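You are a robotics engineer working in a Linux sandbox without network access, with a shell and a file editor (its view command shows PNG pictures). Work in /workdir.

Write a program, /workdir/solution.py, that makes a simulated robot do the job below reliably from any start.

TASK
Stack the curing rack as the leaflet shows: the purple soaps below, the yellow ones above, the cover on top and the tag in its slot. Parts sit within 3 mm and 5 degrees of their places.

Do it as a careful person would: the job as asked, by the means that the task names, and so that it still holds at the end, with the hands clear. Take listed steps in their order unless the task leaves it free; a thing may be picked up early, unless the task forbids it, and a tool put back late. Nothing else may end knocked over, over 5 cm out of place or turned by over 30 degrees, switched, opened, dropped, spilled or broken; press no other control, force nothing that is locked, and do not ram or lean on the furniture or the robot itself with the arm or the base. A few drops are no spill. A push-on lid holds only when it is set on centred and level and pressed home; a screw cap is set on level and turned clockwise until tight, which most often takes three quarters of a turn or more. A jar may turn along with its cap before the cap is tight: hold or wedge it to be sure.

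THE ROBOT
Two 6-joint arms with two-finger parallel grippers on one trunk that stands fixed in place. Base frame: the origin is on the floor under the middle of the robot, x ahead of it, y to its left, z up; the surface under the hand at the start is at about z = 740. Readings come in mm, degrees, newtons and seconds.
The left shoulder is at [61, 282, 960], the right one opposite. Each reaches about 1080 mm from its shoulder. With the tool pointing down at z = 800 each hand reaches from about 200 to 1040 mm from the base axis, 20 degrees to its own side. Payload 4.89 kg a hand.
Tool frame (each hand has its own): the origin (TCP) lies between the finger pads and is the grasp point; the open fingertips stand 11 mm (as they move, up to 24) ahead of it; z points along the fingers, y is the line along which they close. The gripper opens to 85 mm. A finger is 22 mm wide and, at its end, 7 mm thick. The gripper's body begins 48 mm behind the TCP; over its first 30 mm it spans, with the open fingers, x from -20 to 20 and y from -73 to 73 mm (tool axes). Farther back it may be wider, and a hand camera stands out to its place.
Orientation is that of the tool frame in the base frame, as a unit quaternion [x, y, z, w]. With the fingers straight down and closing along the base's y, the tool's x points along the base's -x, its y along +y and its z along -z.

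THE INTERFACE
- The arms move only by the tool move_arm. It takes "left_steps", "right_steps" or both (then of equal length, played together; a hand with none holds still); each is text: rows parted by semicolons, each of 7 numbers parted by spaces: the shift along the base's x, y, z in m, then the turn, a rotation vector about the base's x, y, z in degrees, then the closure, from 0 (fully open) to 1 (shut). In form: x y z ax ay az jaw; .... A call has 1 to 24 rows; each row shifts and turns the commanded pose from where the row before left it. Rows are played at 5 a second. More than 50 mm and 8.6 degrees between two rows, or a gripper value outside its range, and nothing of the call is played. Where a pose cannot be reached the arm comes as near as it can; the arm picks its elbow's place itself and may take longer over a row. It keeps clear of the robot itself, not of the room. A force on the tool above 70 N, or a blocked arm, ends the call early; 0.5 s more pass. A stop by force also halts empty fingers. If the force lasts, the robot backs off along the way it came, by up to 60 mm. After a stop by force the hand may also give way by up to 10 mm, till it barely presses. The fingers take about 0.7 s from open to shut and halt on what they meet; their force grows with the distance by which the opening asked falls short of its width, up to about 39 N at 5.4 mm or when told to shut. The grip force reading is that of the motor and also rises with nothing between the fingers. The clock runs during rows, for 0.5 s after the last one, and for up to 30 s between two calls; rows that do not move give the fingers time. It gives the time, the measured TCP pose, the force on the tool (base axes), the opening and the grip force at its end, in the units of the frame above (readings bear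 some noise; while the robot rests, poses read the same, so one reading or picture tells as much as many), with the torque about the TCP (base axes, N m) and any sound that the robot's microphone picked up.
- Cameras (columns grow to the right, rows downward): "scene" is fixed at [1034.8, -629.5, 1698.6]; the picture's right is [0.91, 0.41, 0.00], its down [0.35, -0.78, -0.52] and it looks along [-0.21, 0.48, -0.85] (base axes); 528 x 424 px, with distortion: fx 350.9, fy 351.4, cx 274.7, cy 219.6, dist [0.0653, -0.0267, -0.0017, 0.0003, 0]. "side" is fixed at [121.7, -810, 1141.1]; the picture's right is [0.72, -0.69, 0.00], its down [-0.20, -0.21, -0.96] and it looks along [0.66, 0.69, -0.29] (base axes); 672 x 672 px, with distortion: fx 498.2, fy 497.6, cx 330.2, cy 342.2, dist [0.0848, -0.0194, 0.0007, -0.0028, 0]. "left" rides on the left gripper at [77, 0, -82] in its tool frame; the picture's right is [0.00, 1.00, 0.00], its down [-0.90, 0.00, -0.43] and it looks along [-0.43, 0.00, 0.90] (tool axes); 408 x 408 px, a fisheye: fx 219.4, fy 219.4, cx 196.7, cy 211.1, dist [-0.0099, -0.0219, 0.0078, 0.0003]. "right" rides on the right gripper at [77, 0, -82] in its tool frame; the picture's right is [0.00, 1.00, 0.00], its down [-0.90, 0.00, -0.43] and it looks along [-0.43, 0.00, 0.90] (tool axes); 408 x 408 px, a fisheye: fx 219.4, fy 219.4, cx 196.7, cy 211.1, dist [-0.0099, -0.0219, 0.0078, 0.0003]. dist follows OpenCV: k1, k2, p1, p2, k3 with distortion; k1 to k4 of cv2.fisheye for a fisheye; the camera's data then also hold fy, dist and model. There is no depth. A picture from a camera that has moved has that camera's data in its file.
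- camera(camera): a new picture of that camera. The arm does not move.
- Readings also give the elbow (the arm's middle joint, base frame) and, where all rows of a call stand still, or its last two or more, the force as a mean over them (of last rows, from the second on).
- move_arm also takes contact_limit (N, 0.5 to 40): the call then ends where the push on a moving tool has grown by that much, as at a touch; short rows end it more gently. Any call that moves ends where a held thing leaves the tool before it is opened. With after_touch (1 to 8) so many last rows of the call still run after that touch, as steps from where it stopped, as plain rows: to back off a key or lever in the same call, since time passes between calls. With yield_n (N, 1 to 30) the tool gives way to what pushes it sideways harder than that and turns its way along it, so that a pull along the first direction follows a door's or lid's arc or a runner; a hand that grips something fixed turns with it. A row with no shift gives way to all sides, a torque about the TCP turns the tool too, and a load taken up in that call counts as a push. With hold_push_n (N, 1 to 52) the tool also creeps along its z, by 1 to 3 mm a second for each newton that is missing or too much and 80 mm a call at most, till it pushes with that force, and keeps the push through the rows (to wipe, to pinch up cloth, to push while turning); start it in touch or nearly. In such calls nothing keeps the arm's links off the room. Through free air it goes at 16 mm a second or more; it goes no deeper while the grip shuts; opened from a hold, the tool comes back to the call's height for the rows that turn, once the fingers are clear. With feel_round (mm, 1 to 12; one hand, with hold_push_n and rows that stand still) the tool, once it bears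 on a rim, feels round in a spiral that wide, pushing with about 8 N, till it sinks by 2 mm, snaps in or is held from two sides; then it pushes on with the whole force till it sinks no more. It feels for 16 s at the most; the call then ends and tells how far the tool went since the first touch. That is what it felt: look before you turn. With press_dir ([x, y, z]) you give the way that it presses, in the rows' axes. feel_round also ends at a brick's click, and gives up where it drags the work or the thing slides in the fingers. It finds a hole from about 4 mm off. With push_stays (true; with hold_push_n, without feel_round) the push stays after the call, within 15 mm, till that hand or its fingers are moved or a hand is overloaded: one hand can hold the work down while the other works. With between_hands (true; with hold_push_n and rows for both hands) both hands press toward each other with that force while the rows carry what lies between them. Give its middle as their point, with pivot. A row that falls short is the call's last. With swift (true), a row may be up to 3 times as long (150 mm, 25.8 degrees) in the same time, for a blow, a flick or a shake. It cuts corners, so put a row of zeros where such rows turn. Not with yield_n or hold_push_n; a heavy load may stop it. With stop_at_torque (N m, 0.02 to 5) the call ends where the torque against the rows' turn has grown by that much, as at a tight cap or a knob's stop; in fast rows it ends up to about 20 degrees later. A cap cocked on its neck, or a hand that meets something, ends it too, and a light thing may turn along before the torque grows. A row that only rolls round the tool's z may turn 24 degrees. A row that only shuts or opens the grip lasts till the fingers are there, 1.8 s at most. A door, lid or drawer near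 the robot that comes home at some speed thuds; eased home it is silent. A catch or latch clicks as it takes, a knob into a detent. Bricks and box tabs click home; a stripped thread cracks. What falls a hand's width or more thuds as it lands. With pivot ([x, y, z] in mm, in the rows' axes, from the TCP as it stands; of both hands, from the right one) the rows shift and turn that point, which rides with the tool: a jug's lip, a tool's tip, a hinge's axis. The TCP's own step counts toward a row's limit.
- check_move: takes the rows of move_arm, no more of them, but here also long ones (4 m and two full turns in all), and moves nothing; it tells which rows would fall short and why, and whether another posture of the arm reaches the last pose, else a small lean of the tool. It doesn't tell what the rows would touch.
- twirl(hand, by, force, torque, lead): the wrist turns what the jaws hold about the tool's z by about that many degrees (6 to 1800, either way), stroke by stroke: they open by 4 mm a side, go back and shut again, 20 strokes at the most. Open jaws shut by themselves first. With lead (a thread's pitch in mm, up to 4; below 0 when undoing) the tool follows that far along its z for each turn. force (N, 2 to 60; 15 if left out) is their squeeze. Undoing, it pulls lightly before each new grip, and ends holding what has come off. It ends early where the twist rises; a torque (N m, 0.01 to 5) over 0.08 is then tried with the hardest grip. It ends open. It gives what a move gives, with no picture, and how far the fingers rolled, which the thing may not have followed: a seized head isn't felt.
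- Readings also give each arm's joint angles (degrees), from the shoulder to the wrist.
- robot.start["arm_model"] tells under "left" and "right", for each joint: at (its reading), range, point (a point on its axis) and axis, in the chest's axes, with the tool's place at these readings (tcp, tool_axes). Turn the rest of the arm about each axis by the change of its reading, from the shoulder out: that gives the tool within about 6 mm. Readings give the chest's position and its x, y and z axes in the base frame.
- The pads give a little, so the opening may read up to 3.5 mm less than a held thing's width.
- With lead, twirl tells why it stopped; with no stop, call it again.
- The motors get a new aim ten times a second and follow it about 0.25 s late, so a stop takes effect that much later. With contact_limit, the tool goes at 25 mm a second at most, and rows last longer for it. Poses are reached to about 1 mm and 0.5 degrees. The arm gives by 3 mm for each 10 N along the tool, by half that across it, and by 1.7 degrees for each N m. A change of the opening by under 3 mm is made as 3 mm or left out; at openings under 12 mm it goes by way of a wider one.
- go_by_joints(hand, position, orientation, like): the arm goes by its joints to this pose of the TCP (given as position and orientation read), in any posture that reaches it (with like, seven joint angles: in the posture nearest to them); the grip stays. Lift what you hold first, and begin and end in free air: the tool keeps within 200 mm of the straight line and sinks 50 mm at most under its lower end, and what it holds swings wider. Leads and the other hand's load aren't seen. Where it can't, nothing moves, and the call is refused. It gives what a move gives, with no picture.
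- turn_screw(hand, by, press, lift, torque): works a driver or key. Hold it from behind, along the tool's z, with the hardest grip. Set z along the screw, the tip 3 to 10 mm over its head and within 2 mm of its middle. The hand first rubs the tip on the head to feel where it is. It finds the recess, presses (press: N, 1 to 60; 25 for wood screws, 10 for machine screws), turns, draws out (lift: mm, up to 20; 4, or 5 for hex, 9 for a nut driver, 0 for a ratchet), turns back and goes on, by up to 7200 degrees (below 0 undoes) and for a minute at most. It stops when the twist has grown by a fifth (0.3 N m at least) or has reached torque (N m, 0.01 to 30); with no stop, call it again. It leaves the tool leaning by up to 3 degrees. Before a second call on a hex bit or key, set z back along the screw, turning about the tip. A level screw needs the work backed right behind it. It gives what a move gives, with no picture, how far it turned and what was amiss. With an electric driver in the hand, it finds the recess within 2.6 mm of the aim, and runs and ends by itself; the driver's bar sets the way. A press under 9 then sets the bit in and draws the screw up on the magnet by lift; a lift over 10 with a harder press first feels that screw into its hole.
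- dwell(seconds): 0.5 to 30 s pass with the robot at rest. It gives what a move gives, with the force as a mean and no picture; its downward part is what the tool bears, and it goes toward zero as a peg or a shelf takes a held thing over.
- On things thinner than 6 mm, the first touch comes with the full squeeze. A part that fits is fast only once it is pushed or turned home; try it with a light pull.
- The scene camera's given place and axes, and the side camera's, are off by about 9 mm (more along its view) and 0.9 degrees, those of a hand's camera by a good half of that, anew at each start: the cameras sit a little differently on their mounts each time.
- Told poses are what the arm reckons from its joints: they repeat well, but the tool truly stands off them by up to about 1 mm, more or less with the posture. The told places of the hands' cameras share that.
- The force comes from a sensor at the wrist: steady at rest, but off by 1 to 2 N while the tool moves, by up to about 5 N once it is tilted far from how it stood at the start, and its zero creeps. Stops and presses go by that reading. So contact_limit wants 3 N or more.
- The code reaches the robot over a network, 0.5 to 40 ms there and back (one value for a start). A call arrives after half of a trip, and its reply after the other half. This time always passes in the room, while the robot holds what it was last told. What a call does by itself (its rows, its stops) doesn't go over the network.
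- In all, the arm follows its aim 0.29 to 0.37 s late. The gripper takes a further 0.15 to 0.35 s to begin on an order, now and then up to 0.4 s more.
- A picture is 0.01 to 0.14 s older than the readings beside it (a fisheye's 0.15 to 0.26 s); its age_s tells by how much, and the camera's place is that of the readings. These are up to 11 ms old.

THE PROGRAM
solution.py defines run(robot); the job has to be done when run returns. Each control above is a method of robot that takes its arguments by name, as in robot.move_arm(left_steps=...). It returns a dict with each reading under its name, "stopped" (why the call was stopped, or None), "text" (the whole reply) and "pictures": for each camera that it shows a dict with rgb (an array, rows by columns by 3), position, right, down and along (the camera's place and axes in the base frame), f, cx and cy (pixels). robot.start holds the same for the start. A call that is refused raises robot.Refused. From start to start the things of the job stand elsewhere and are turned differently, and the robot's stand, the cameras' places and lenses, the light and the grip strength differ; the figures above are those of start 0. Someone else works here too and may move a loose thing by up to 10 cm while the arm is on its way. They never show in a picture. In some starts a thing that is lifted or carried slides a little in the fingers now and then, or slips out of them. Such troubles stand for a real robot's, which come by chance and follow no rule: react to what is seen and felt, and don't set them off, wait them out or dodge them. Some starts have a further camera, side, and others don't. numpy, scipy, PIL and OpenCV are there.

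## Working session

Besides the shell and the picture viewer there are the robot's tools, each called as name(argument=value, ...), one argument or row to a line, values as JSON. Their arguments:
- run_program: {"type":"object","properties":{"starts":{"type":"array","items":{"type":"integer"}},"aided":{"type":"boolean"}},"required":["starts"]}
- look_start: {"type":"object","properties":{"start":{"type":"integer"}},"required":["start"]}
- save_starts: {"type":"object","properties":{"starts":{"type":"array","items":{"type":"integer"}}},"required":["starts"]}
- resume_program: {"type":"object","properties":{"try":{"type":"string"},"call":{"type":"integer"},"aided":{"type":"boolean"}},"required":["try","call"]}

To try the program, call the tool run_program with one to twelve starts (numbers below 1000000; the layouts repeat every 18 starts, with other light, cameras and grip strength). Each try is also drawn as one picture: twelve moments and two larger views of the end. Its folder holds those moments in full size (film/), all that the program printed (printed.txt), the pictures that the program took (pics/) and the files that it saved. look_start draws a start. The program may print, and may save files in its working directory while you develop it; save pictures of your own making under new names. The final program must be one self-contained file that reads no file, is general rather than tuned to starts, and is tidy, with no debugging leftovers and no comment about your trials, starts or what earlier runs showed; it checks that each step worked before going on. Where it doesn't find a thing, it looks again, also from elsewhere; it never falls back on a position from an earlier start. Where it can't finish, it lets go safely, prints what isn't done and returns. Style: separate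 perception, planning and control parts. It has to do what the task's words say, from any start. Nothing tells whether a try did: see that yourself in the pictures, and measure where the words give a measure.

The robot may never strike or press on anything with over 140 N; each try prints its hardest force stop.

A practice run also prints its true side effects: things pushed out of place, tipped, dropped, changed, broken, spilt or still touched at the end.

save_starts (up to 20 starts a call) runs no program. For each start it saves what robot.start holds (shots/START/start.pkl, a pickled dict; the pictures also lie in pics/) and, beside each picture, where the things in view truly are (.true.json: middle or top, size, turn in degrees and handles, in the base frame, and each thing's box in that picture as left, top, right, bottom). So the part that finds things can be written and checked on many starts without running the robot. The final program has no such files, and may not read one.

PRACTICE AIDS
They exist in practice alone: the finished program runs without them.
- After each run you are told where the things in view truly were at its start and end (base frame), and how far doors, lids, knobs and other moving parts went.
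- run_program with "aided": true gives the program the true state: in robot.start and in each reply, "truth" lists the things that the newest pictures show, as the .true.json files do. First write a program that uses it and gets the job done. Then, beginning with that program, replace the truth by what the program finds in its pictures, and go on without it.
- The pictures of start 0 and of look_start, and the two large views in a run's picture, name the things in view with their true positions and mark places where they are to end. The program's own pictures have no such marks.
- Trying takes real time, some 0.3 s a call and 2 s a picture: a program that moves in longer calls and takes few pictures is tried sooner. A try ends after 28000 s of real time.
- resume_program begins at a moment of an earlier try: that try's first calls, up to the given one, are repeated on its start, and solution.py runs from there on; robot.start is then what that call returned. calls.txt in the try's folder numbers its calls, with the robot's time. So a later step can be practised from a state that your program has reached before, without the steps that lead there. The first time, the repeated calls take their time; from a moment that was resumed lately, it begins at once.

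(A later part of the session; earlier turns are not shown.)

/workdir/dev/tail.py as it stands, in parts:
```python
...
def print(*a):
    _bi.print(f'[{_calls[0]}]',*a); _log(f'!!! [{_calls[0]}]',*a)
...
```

```bash
cd /workdir && md5sum solution.py && wc -l solution.py && python3 -c "import ast;ast.parse(open('solution.py').read());print('parses')" && grep -nE "open\(|pickle|truth|\.json|imread|np\.load|imwrite" solution.py | head; echo ---; grep -nE "^(class|def) " solution.py | head -120; ls
```

```text
e4df6b55dda4c00cf93b211ebfd73e64  solution.py
2400 solution.py
parses
---
20:class Trouble(Exception):
28:def turn(vector):
33:def turn_of(rotation):
38:def frame(position=(0, 0, 0), rotation=np.eye(3)):
44:def inverse(pose):
48:def apply(pose, points):
52:def moved(pose, shift=(0, 0, 0), spin=(0, 0, 0)):
57:def difference(pose, goal):
62:def between(start, end, share):
67:def norm(vector):
71:def unit(vector):
76:def cross(a, b):
81:def heading(vector):
85:def tool_axes(closing, pointing):
90:class Boxes:
191:def span(x, y, z):
196:class Shape:
272:def end_bars(foot):
279:def deck(foot):
292:def base_shape():
301:def cover_shape():
308:def soap_shape(name, colour):
313:def post_shape():
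322:def plain_shape(name, colour, box, *more):
350:def level(name, deck_shape, foot, soap, lid):
364:def lies_thin(shape, pose):
369:class Part:
387:class Bench:
469:def fingertip(opening):
475:def fingers(opening):
498:def gripper(*openings):
507:class Kinematics:
580:def ramp(values, low, high):
584:def sample(image, pixels):
592:def mat_pixels(red, blue, bright):
604:def colour_maps(rgb, casts, wide):
630:class Mount:
650:class View:
723:class Scene:
737:def visible_edges(part, view, others):
758:class Trace:
802:def varied(pose, change, axes):
806:def align(part, views, others, spread, axes):
827:def fit(part, views, others, spread, axes=np.eye(3), search=True):
852:def calibrate(mount, part, views):
879:def colour_shown(part, views, others):
897:def likeness(part, views, others):
903:def gone(part, views, others):
909:class Volume:
955:def find_mat(views):
978:def proposals(shape, volume):
995:class Surplus:
1038:def tumbled_proposals(shape, surplus, mat, spots=3):
1056:def settle(shape, surplus, anchors, dice):
1080:def best_views(part, views, count=6):
1090:class Sighting(namedtuple("Sighting", "shape pose edges colour count")):
1113:def sight(part, views, others, spread, axes=np.eye(3)):
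1127:def find_base(mat, views):
1138:def resting_spread(shape):
1144:def has_room(part, others, overlap):
1149:def search(shape, wanted, volume, views, known):
1170:def sight_tumbled(part, views, others):
1179:def sight_leaning(part, views, others):
1190:def search_tumbled(shape, bench, views):
1201:def sight_at_rest(part, views, others, mat):
1212:def sight_near(part, view, others, doubt):
1221:def sight_in_hand(part, view, others):
1246:def stands_of(parts):
1252:def orient_tag(tag, views, mat):
1263:def misfit(part, pose):
1272:def astray(part, pose, doubt=0.0):
1278:def volume_over(bench, views, floor=0.0):
1282:def follow_mat(bench, views):
1290:def follow_rack(bench, views):
1311:def review_seats(bench, views, seats):
1333:def find_in_seats(bench, views):
1344:def find_lacking(bench, views):
1364:def take_stock(bench, views):
1386:class Space:
1477:def looking(eye, target, twist):
1485:def viewpoint(space, now, eye, target, twists=range(-180, 180, 30), stray=200):
1495:def parking(kinematics, bench):
1507:def grasps_round(shape, closing, width, spots, tilts, depths, cost=0.0):
1518:def distinct(shape, grasps):
1529:def grasps_of(shape):
1552:def clear_opening(grasp, play):
1557:def lifting_way(tool):
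1562:def clear_of(part, tool, margin):
1569:def lifted(tool):
1574:def over_part(space, bench, part, tool):
1579:def over_rack(space, bench, tool, margin=20):
1584:def off_the_edge(mat, shape, pose):
1594:def probes(shape, pose):
1619:class Planner:
1863:class Arm:
1966:class Crew:
2043:def locate_mat(robot, arms):
2060:class Lookout:
2181:class Job:
2384:def run(robot):
dev
pics
runs
shots
solution.py
src
start0
tmp
```

```bash
cd /workdir && ls src dev | head -150; wc -l src/*.py; cat dev/t76.py
```

```text
dev:
best.py
brief.sh
build.sh
crop.py
dims.py
e1.py
e2.py
e3.py
e4.py
e5.py
e6.py
e7.py
e8.py
e9.py
ed.py
ends.py
env.py
fake.py
gen.py
geo0.py
inhand.py
inject.txt
mont.py
plan_all.py
plan_rand.py
show.py
sim.py
t1.py
t10.py
t11.py
t12.py
t13.py
t14.py
t15.py
t16.py
t17.py
t18.py
t19.py
t2.py
t20.py
t21.py
t22.py
t23.py
t24.py
t25.py
t26.py
t3.py
t30.py
t31.py
t32.py
t33.py
t34.py
t35.py
t36.py
t37.py
t4.py
t40.py
t41.py
t42.py
t43.py
t44.py
t45.py
t46.py
t47.py
t48.py
t49.py
t5.py
t50.py
t51.py
t52.py
t53.py
t54.py
t55.py
t56.py
t57.py
t58.py
t59.py
t6.py
t60.py
t61.py
t62.py
t63.py
t64.py
t65.py
t66.py
t67.py
t68.py
t69.py
t7.py
t70.py
t71.py
t72.py
t73.py
t74.py
t75.py
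t76.py
t8.py
t9.py
tail.py
truth_soaps.py
vs.py
why.py
xlib.py

src:
00_head.py
10_geometry.py
20_models.py
30_perception.py
40_planning.py
50_control.py
60_job.py
    23 src/00_head.py
   150 src/10_geometry.py
   399 src/20_models.py
   809 src/30_perception.py
   477 src/40_planning.py
   180 src/50_control.py
   362 src/60_job.py
  2400 total
# dry runs with jittered loose parts
exec(open('dev/sim.py').read().split("if __name__")[0])
for run in sys.argv[2:]:
    for k in range(int(sys.argv[1])):
        b,n=first(run); d=np.random.default_rng(k)
        for p in b.loose(*SOAPS): p.pose=moved(p.pose,d.normal(size=3)*(.6,.6,0),d.normal()*.5*Z)
        builtins.print(run,k,end=' '); dry(b,n)
```

```bash
cd /workdir && cat src/40_planning.py
```

```text
# ======================================================================================
# Planning: viewpoints, ways, grasps and the moves that bring a part to its place
# ======================================================================================

class Space:
    """The room that one arm has among the obstacles, with what it carries (in the tool frame)."""

    LINK_MARGIN = 12.0

    def __init__(self, kinematics, obstacles, hand, load=None):
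        self.kinematics, self.obstacles, self.hand, self.load = kinematics, obstacles, hand, load

    def gap(self, tool, enough=15.0):
        """The least distance from the obstacles, up to `enough`."""
        links = self.kinematics.links(tool, self.kinematics.posture(tool))
        moving = [self.hand.at(tool), links.grown(self.LINK_MARGIN)]
        if self.load is not None:
            moving.append(self.load.at(tool))
        return Boxes.join(moving).gap(self.obstacles, enough)

    def shaft_gap(self, tool, enough):
        """The least gap at a pose and on the straight way up from it."""
        least = enough
        for rise in (0, 30, 60):
            least = least if least < 0 else self.gap(moved(tool, rise * lifting_way(tool)), least)
        return least

    def inward(self, point):
        return unit((self.kinematics.shoulder - point) * (1, 1, 0))

    def raised(self, tool, height):
        """The pose at no less than a height, drawn in or pushed out as far as the arm's reach demands."""
        pose = moved(tool, max(0.0, height - tool[2, 3]) * Z)
        wrist, angles, _, _ = self.kinematics.posture(pose)
        least = min(6.0, self.kinematics.posture(tool).ease) - 1e-6
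        easier = self.inward(wrist) * np.sign(norm(wrist - self.kinematics.shoulder) - 550)
        for distance in range(0, 300, 10):
            pose = self.kinematics.tool(wrist + distance * easier, angles, pose[2, 3])
            if self.kinematics.posture(pose).ease >= least:
                break
        return pose

    def leg(self, start, end):
        """Poses from one to another, with the wrist on a straight line and its angles changing evenly."""
        a, b = self.kinematics.posture(start), self.kinematics.posture(end)
        travel = max(norm(b.wrist - a.wrist), norm(end[:3, 3] - start[:3, 3]))
        count = int(np.ceil(max(travel / 20, np.abs(b.angles - a.angles).sum() / 4) - 0.01))
        return [self.kinematics.tool(a.wrist + s * (b.wrist - a.wrist), a.angles + s * (b.angles - a.angles),
                                     start[2, 3] + s * (end[2, 3] - start[2, 3]))
                for s in np.linspace(0, 1, count + 1)[1:]]

    def above(self, tool, height):
        """The height of the TCP at which the hand and its load are all above a height."""
        carried = Boxes.join([self.hand] + ([] if self.load is None else [self.load]))
        return height + tool[2, 3] - carried.at(tool).corners()[:, 2].min()

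    def hover(self, tool, height):
        """A pose over another, or a little short of it, with the hand and its load above a height and in the clear."""
        lowest = self.above(tool, height)
        poses = (self.raised(moved(tool, back * self.inward(tool[:3, 3])), lowest + rise)
                 for back in (0, 50, 100) for rise in range(0, 150, 10))
        return next((pose for pose in poses if self.gap(pose) >= 15), self.raised(tool, lowest))

    def way(self, start, goal, floor):
        """The lowest free way from pose to pose as a list of legs, or None; a long one stays above the floor."""
        at_start, at_goal = self.gap(start), self.gap(goal)
        low, ease = min(start[2, 3], goal[2, 3]), min(0.0, self.kinematics.posture(start).ease) - 3
        if norm((goal - start)[:2, 3]) > 80:
            low = max(low, self.above(start, floor), self.above(goal, floor))
        for wanted, rise in itertools.product((15.0, 6.0), range(0, 330, 30)):
            corners = [start, self.raised(start, low + rise), self.raised(goal, low + rise), goal]
            legs = [self.leg(a, b) for a, b in zip(corners, corners[1:])]
            needed = np.minimum(wanted, (at_start, wanted, at_goal)) - 0.5
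            if all(self.kinematics.posture(pose).ease > ease and self.gap(pose) >= least
                   for n in (1, 0, 2) for pose, least in zip(legs[n], itertools.repeat(needed[n]))):
                return [leg for leg in legs if leg]
        return None

    def way_out(self, start, room=25.0):
        """The shortest level leg from a tight place into the clear that comes no nearer to anything, if need be."""
        wrist, angles, ease, _ = self.kinematics.posture(start)
        least, ease = self.gap(start, room) - 0.5, min(ease, 6.0) - 3
        for distance, way in itertools.product(range(0, 260, 20), range(0, 360, 30)):
            end = self.kinematics.tool(wrist + distance * turn(way * Z) @ X, angles, start[2, 3])
            leg = self.leg(start, end) if distance else []
            if self.gap(end, room) >= room and all(
                    self.kinematics.posture(pose).ease > ease and self.gap(pose, room) >= least for pose in leg):
                return leg
        return []

    def effort(self, start, goal):
        a, b = self.kinematics.posture(start), self.kinematics.posture(goal)
        return norm(b.wrist - a.wrist) / 400 + np.abs(b.angles - a.angles).sum() / 150


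def looking(eye, target, twist):
    """The pose of a tool whose camera, from a place, has a target in the clear above the fingers."""
    pointing = unit(target - eye)
    closing = unit(cross(pointing, turn(twist * Z) @ -X))
    axes = tool_axes(closing, pointing)
    return frame(eye - axes @ CAMERA_ON_TOOL[:3, 3], axes)


def viewpoint(space, now, eye, target, twists=range(-180, 180, 30), stray=200):
    """A free pose from which to look at a target, with the camera as near to a place as can be."""
    for drawn_in, rise in sorted(itertools.product(range(0, stray + 1, 40), (0, 50, 100)), key=sum):
        poses = [looking(eye + drawn_in * space.inward(eye) + rise * Z, target, twist) for twist in twists]
        for pose in sorted(poses, key=lambda p: space.effort(now, p)):
            if space.kinematics.posture(pose).ease > 8 and space.gap(pose, 30) >= 30:
                return pose
    return None


def parking(kinematics, bench):
    """The pose, drawn back from the bench and clear of the furniture, in which an idle arm waits."""
    space = Space(kinematics, bench.obstacles(), gripper(round(FULL_OPENING)))
    poses = [kinematics.tool(kinematics.shoulder + turn(angle * Z) @ (reach, kinematics.offset, 0), (0, 0, 0), 1030)
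             for angle in range(-20, 21, 10) for reach in (400, 480)]
    return max(poses, key=lambda pose: (space.gap(pose, 60), norm(pose[:3, 3] - bench.mat.position)))


Grasp = namedtuple("Grasp", "pose width cost")
MAKESHIFT = 3.0  # the cost of a grasp that is only good for fetching a part nearer


def grasps_round(shape, closing, width, spots, tilts, depths, cost=0.0):
    """Grasps that close along one axis of a part, tilted about it, with the fingertips so deep past a spot."""
    down = -Z if closing[2] == 0 else -Y
    for (rank, spot), tilt, (shallow, depth), side in itertools.product(
            enumerate(spots), tilts, enumerate(depths), (1, -1)):
        pointing = turn(tilt * closing) @ down
        pose = frame(spot + (depth - fingertip(width)) * pointing, tool_axes(side * closing, pointing))
        if Boxes.join([fingers(round(width + 8))[2:], PALM, COLLAR, HAND_CAMERA]).at(pose).gap(shape.hull, 3) > 2:
            yield Grasp(pose, width, cost + 0.35 * rank + 0.25 * shallow)


def distinct(shape, grasps):
    """The grasps without those that a symmetry of the part turns into one another."""
    kept = []
    for grasp in sorted(grasps, key=lambda g: g.cost):
        twins = np.array([alike @ grasp.pose for alike in shape.alike])
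        if all(np.abs(twins - other.pose).max((1, 2)).min() > 0.01 for other in kept):
            kept.append(grasp)
    return kept


@functools.lru_cache(maxsize=None)
def grasps_of(shape):
    tilts, origin = range(-45, 46, 15), np.zeros(3)
    if shape in SOAPS:
        quarter = (0, 15, 25, 35, 45, 55, 65, 75, 90)
        families = [(Y, 26.0, [origin], quarter, (0, -8)),
                    (X, 80.0, [origin, 12 * Z], quarter, (7, 0, -6), 0.4),
                    (Z, 58.0, [origin, 18 * X, -18 * X], quarter[:6], (7, 0, -6), 0.4)]
    elif shape is POST:
        families = [(Y, 20.0, [22 * Z, 6 * Z], (0, 15, 30, 45, 55, 70, 90), (14, 6, 0))]
    elif shape is TAG:
        families = [(X, 2.0, [2 * Z], tilts, (0, -5, -11)), (Y, 75.0, [origin], (0, 15, -15), (0, -8), 1.8)]
        families += [(Y, 75.0, [-4.5 * Z], [-np.degrees(tilt)], [(1 - 11 * np.cos(tilt)) / np.sin(tilt)], 2.0)
                     for tilt in np.radians((35, 45, 55, 90))]
    elif shape is TRAY:
        families = [(X, 25.5, [38.75 * X + 10 * Z], tilts, (6, 3, 0, -3)),
                    (Y, 24.0, [118 * Y + 12 * Z], tilts, (6, 3, 0), MAKESHIFT)]
    else:
        families = [(X, 18.0, [36 * Z], tilts, (6, 3, 0, -3)), (Y, 79.0, [36 * Z], tilts, (6, 3, 0), 0.6)]
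    grasps = itertools.chain(*(grasps_round(shape, *family) for family in families))
    return distinct(shape, [grasp for grasp in grasps
                            if fingers(round(grasp.width + 8))[:2].at(grasp.pose).gap(shape.hull, 3) > 2])


def clear_opening(grasp, play):
    """The opening at which the fingers pass a part with so much play a side."""
    return min(FULL_OPENING, max(grasp.width + 2 * play, 14.0))


def lifting_way(tool):
    """Up, as nearly as the fingers can go without sweeping sideways."""
    return unit(Z - tool[2, 1] * tool[:3, 1])


def clear_of(part, tool, margin):
    """The pose from which a tool comes down on a part: its fingertips so far above the part's top."""
    up = lifting_way(tool)
    rise = (part.hull().corners() @ up).max() - (fingers(0)[:2].at(tool).corners() @ up).min()
    return moved(tool, (rise + margin) * up)


def lifted(tool):
    """Where a tool stands once it has lifted a part off its place."""
    return moved(tool, 30 * lifting_way(tool))


def over_part(space, bench, part, tool):
    """The pose from which a hand first looks at the part that it is to take."""
    return space.hover(tool, max(part.top + 45, bench.safe_height()))


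def over_rack(space, bench, tool, margin=20):
    """The pose from which a hand first looks at the place on the rack where it is to work."""
    return space.hover(tool, max(member.top for member in bench.rack()) + margin)


def off_the_edge(mat, shape, pose):
    """The shift that brings the tray in, where a wall of it lies along the mat's edge and could catch; else None."""
    own = inverse(mat) @ pose
    axis = np.abs(own[:2, 0]).argmax()
    inside = MAT_HALF[axis] - abs(own[axis, 3])
    if shape is TRAY and abs(own[axis, 0]) > np.cos(np.radians(4)) and 36 < inside < 53:
        return (inside - 58) * np.sign(own[axis, 3]) * mat[:3, axis]
    return None


def probes(shape, pose):
    """Rounds of sideways offsets to try in turn till a part goes in at a pose.

    With each comes a leeway: how high the part may seem to stop, having slid unseen in the fingers, and yet be in.
    """
    if shape is TAG:
        rings = [[(0, 1.1), (0, -1.1), (2, 0), (-2, 0), (0, 2.2), (0, -2.2)],
                 [*itertools.product((2, -2), (1.1, -1.1)), *((0, 1.1 * n) for n in (3, -3, 4, -4, 5, -5))]]
        leeways = (7.0, 7.0, 7.0)
    elif shape in SOAPS:
        rings = [[(0, 2.5), (0, -2.5)], [(0, 5), (0, -5), *itertools.product((4, -4), (0, 2.5, -2.5))]]
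        leeways = (3.0, 3.0, 5.0)
    else:
        rings = [[radius * turn(stride * n * Z)[:2, 0] for n in range(count)]
                 for radius, stride, count in ((1.0, 144, 5), (2.0, 135, 8))]
        leeways = (5.0, 5.0, 5.0)
    return [([pose[:3, :2] @ offset for offset in [(0, 0), *ring]], leeway)
            for ring, leeway in zip(([], *rings), leeways)]


Hold = namedtuple("Hold", "hand grasp tool opening cost pose")
Pair = namedtuple("Pair", "cost pick place")
Move = namedtuple("Move", "part pick place seat")


class Planner:
    """Chooses hands and grasps. A hold is a grasp of one hand on a part that rests in some pose."""

    LEAST_GAP = 1.5
    HOVER = 35.0
    EASY = 6.0  # the cost up to which a move is made without looking for a better one
    STOP = 2.0  # the cost of setting a part down on its way

    def __init__(self, bench, kinematics, hands, failed=()):
        self.bench, self.kinematics, self.hands, self.failed = bench, kinematics, hands, failed
        self.parking = {hand: parking(arm, bench) for hand, arm in kinematics.items()}
        self.known, self.barred = {}, []

    def obstacles(self, hand, without):
        idle = [arm.body(self.parking[other]) for other, arm in self.kinematics.items() if other != hand]
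        return Boxes.join([self.bench.obstacles(without), *idle])

    def holds(self, part, pose, plays):
        """For each hand and grasp, the best free hold on a part in a pose, unless it is like a barred one.

        `plays` gives the cost of each play that may be left beside the pads, the widest first.
        """
        def allowed(hold):
            return not any(hold.hand == old.hand and norm((hold.pose - old.pose)[:3, 3]) < 1
                           and np.abs(hold.tool - old.tool)[:3, :3].max() < 0.1 for old in self.barred)

        request = (part, pose.tobytes(), *plays)
        if request not in self.known:
            self.known[request] = {(hand, number): hold for hand in self.hands
                                   for number, hold in self._holds_of(hand, part, pose, plays)}
        return {key: hold for key, hold in self.known[request].items() if allowed(hold)}

    def _holds_of(self, hand, part, pose, plays):
        """Yields numbers of grasps with holds for them; a later hold for a number is a better one."""
        kinematics, obstacles, turns = self.kinematics[hand], self.obstacles(hand, [part]), part.shape.alike
        if part.shape is POST:
            turns = [alike @ frame(rotation=turn(angle * Z)) for alike in turns for angle in range(0, 360, 15)]
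        spared = 3.0 * lies_thin(part.shape, pose) * Z
        for number, grasp in enumerate(grasps_of(part.shape)):
            tools = [tool for tool in (pose @ alike @ grasp.pose for alike in turns)
                     if tool[2, 2] < -0.35 and abs(tool[2, 1]) < 0.45]
            least = np.inf
            for strain, n in sorted((self._strain(kinematics, tool), n) for n, tool in enumerate(tools)):
                if strain >= least:
                    break
                opening, risk = self._room(kinematics, obstacles, grasp, moved(tools[n], spared), plays)
                if strain + risk < least:
                    least = strain + risk
                    yield number, Hold(hand, grasp, tools[n], opening, least, pose)

    def _room(self, kinematics, obstacles, grasp, tool, plays):
        """The widest opening for which there is room round a grasp, and a cost for how tight that room is."""
        for play, cost in plays.items():
            opening = clear_opening(grasp, play)
            hand = gripper(round(grasp.width), round(opening))
            gap = Space(kinematics, obstacles, hand).shaft_gap(tool, 6.0)
            if gap >= self.LEAST_GAP:
                berth = Space(kinematics, FURNITURE.at(self.bench.mat.pose), hand).gap(tool, 20.0)
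                return opening, cost + 0.12 * (6.0 - gap) + 0.15 * (20.0 - berth)
        return None, np.inf

    def _strain(self, kinematics, tool):
        """What a pose and the hover above it ask of an arm; infinite where it can't take them."""
        posture = kinematics.posture(tool)
        if posture.ease < 2:
            return np.inf
        ease = min(posture.ease, kinematics.posture(moved(tool, self.HOVER * Z)).ease)
        if ease < 0:
            return np.inf
        tilt = np.degrees(np.arccos(np.clip(-tool[2, 2], -1, 1)))
        return (tilt / 50) ** 2 + max(0.0, 14 - ease) / 7 + abs(posture.angles[2]) / 400

    def picks(self, part):
        """The holds on a part where it rests; those like the ones that have failed cost more."""
        def penalty(hold):
            return sum(2.0 if old.grasp is hold.grasp else 1.2 for old in self.failed
                       if old.hand == hold.hand and old.grasp.width == hold.grasp.width
                       and norm((old.pose - hold.pose)[:3, 3]) < 10 and old.tool[:3, 2] @ hold.tool[:3, 2] > 0.9)

        return {key: hold._replace(cost=hold.cost + penalty(hold))
                for key, hold in self.holds(part, part.pose, {7.0: 0.0, 4.0: 0.5, 2.0: 3.5}).items()}

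    def places(self, part, pose):
        """The holds with which a part can be seated in a pose."""
        return {key: hold for key, hold in self.holds(part, pose, {4.0: 0.0}).items() if hold.grasp.cost < MAKESHIFT}

    def stops(self, part, pose):
        """The holds with which a part can be set down in a pose and taken up again."""
        return self.holds(part, pose, {7.0: 0.0})

    @staticmethod
    def pair(picks, places):
        """The cheapest pick and place with the same hand and grasp."""
        pairs = [Pair(picks[key].cost + places[key].cost + picks[key].grasp.cost, picks[key], places[key])
                 for key in sorted(picks.keys() & places.keys())]
        return min(pairs, key=lambda pair: pair.cost, default=Pair(np.inf, None, None))

    def next_move(self, seats):
        """The next move towards filling one of the seats for which the arm has free ways, or None."""
        for _ in range(40):
            move = self._choose(seats)
            blocked = move and self._blocked(move)
            if not blocked:
                return move
            self.barred.append(blocked)
        return None

    def shove(self, part, pick):
        """The shift by which the open hand is to push a part off the mat's edge before it grips; None if by none."""
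        shift, kinematics = off_the_edge(self.bench.mat.pose, part.shape, part.pose), self.kinematics[pick.hand]
        if shift is None or abs(pick.tool[:3, 1] @ unit(shift)) < 0.9:
            return None
        space = Space(kinematics, self.obstacles(pick.hand, [part])[2:], gripper(round(pick.opening)),
                      part.shape.hull.at(inverse(pick.tool) @ part.pose))
        end = moved(pick.tool, shift + (pick.opening - pick.grasp.width) / 2 * unit(shift))
        return shift if space.gap(end) > 0 and kinematics.posture(end).ease > 0 else None

    def _blocked(self, move):
        """The hold of a move that the arm can't get to from its parking pose, or back from; else None."""
        bench, (part, pick, place, seat) = self.bench, move
        kinematics, home = self.kinematics[pick.hand], self.parking[pick.hand]
        wide, narrow = (Space(kinematics, self.obstacles(pick.hand, []), gripper(round(opening)))
                        for opening in (FULL_OPENING, pick.opening))
        loaded = Space(kinematics, self.obstacles(pick.hand, [part]), gripper(round(pick.grasp.width)),
                       part.shape.hull.at(inverse(pick.tool) @ part.pose))
        first, last = over_part(wide, bench, part, pick.tool), moved(place.tool, 30 * Z)
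        third = over_rack(loaded, bench, place.tool) if seat else last
        trips = [(pick, wide, home, first), (pick, narrow, first, clear_of(part, pick.tool, 8)),
                 (pick, loaded, lifted(pick.tool), home), (place, loaded, home, third), (place, loaded, third, last)]
        return next((hold for hold, space, start, goal in trips
                     if space.way(start, goal, bench.safe_height()) is None), None)

    def _choose(self, seats):
        """The cheapest move towards filling one of the seats. What lies on a deck is taken first."""
        parts = self.bench.loose(seats[0].shape)
        for part in self.bench.clutter():
            move = self._fill([part], seats) if part in parts else None
            move = move or self._set_aside(part)
            if move:
                return move
        return (self._fill(parts, seats) or self._unblock(parts, seats)) if parts else None

    def _fill(self, parts, seats):
        """The best move of one of the parts straight into a seat, or to a stop on the way there."""
        picks = {part: self.picks(part) for part in parts}
        places = {seat: self.places(parts[0], self.bench.place_of(seat)) for seat in seats}
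        least, best = np.inf, None
        for part, seat in itertools.product(parts, seats):
            cost, pick, place = self.pair(picks[part], places[seat])
            cost += norm(part.position - self.bench.place_of(seat)[:3, 3]) / 500
            if cost < least:
                least, best = cost, Move(part, pick, place, seat)
        places = [holds for holds in places.values() if holds]
        takeable = [part for part in parts if picks[part] and places]
        for part in sorted(takeable, key=lambda part: min(hold.cost for hold in picks[part].values())):
            if least < self.EASY + self.STOP * (best is not None and best.seat is None):
                break
            cost, first = self._regrasp(part, picks[part], places)
            if cost < least:
                least, best = cost, Move(part, first.pick, first.place, None)
        return best

    def _regrasp(self, part, picks, places):
        """The cost of the best route to a seat by way of one or two stops, and the pair of holds that begins it."""
        reached, onward, best = [], [], (np.inf, None)
        for number, poses in enumerate(self.resting_places(part)):
            for there in (self.stops(part, pose) for pose in poses):
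                first, last = self.pair(picks, there), min(self.pair(there, holds).cost for holds in places)
                reached += [(first, there, last)] if first.pick else []
                onward += [(there, last)] if last < np.inf else []
            routes = [(first.cost + last + self.STOP, first) for first, _, last in reached]
            if number >= 2:
                routes += [(first.cost + self.pair(here, there).cost + last + 2.5 * self.STOP, first)
                           for (first, here, _), (there, last) in itertools.product(reached, onward)]
            best = min(routes + [best], key=lambda route: route[0])
            if best[0] < (self.EASY + self.STOP if number < 2 else np.inf):
                break
        return best

    def _set_aside(self, part, avoided=()):
        """A move of a part to an open place, far from the avoided ones."""
        picks = self.picks(part)
        for poses in self.resting_places(part, avoided) if picks else []:
            best = min((self.pair(picks, self.stops(part, pose)) for pose in poses), key=lambda pair: pair.cost)
            if best.pick:
                return Move(part, best.pick, best.place, None)
        return None

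    def _unblock(self, parts, seats):
        """A move that takes away the loose thing which keeps the hands most from the parts, or from the seats."""
        def options(without):
            planner = copy.copy(self)
            planner.bench, planner.known = copy.copy(self.bench), {}
            planner.bench.parts = [part for part in self.bench.parts if part is not without]
            return np.array([sum(len(planner.picks(part)) for part in parts),
                             sum(len(planner.places(parts[0], self.bench.place_of(seat))) for seat in seats)])

        wanted = parts + [Part(seat.shape, self.bench.place_of(seat)) for seat in seats]
        hulls, now = Boxes.join(part.hull() for part in wanted), options(None)
        gains = {other: (options(other) - now)[now.argmin()]
                 for other in self.bench.loose() if other.hull().gap(hulls, 120) < 120}
        blockers = sorted((other for other in gains if gains[other] > 0), key=lambda other: -gains[other])
        return next(filter(None, (self._set_aside(other, wanted) for other in blockers)), None)

    def resting_places(self, part, avoided=()):
        """Groups of poses in which a part could be set down: empty holders, then open spots; the handiest first."""
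        bench, mat = self.bench, self.bench.mat.pose
        others = Boxes.join([bench.obstacles(without=[part])[2:],
                             *(other.hull().grown(70) for other in avoided if other is not part)])
        for stand in bench.stands:
            if stand.shape is HOLDERS.get(part.shape) and all(
                    norm(other.position - stand.position) > (110 if other in avoided else 15) for other in bench.parts):
                yield [stand.pose]
        stances = part.shape.stances[1:] if part.shape in HOLDERS else part.shape.stances[:2]
        yaws = range(0, 360 if part.shape is TAG else 180, 30)
        half = min(0.4 * norm(part.shape.size[:2]), 70)
        spots = []
        for x, y in itertools.product(range(-140, 141, 35), range(-560, 561, 35)):
            spot = mat @ frame((x, y, 0 if abs(y) < MAT_HALF[1] else -MAT_THICKNESS))
            room = Boxes.spanning([span(half, half, (1, 60))]).at(spot).gap(others, 50)
            way = norm(spot[:3, 3] - bench.base.position) + norm(spot[:3, 3] - part.position) / 2
            spots += [(way - 6 * room, spot)] if room > 12 else []
        taken = []
        for _, spot in sorted(spots, key=lambda entry: entry[0]):
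            if len(taken) < 12 and all(norm(spot[:3, 3] - other) > 65 for other in taken):
                poses = [spot @ frame(rotation=turn(yaw * Z)) @ stance for stance in stances for yaw in yaws]
                poses = [pose for pose in poses if self._rests(part.shape.hull.at(pose), others)
                         and off_the_edge(mat, part.shape, pose) is None]
                if poses:
                    taken.append(spot[:3, 3])
                    yield poses

    def _rests(self, hull, others):
        """Whether a hull lies firmly on the mat or wholly beside one of its ends, and clear of other things."""
        corners = apply(inverse(self.bench.mat.pose), hull.corners())[:, :2]
        core = 0.6 * corners + 0.4 * corners.mean(0)
        firm = (np.abs(core) < MAT_HALF).all() or (np.abs(np.abs(corners) - (0, 525)) < (190, 85)).all()
        return firm and hull.gap(others, 12) >= 12
```

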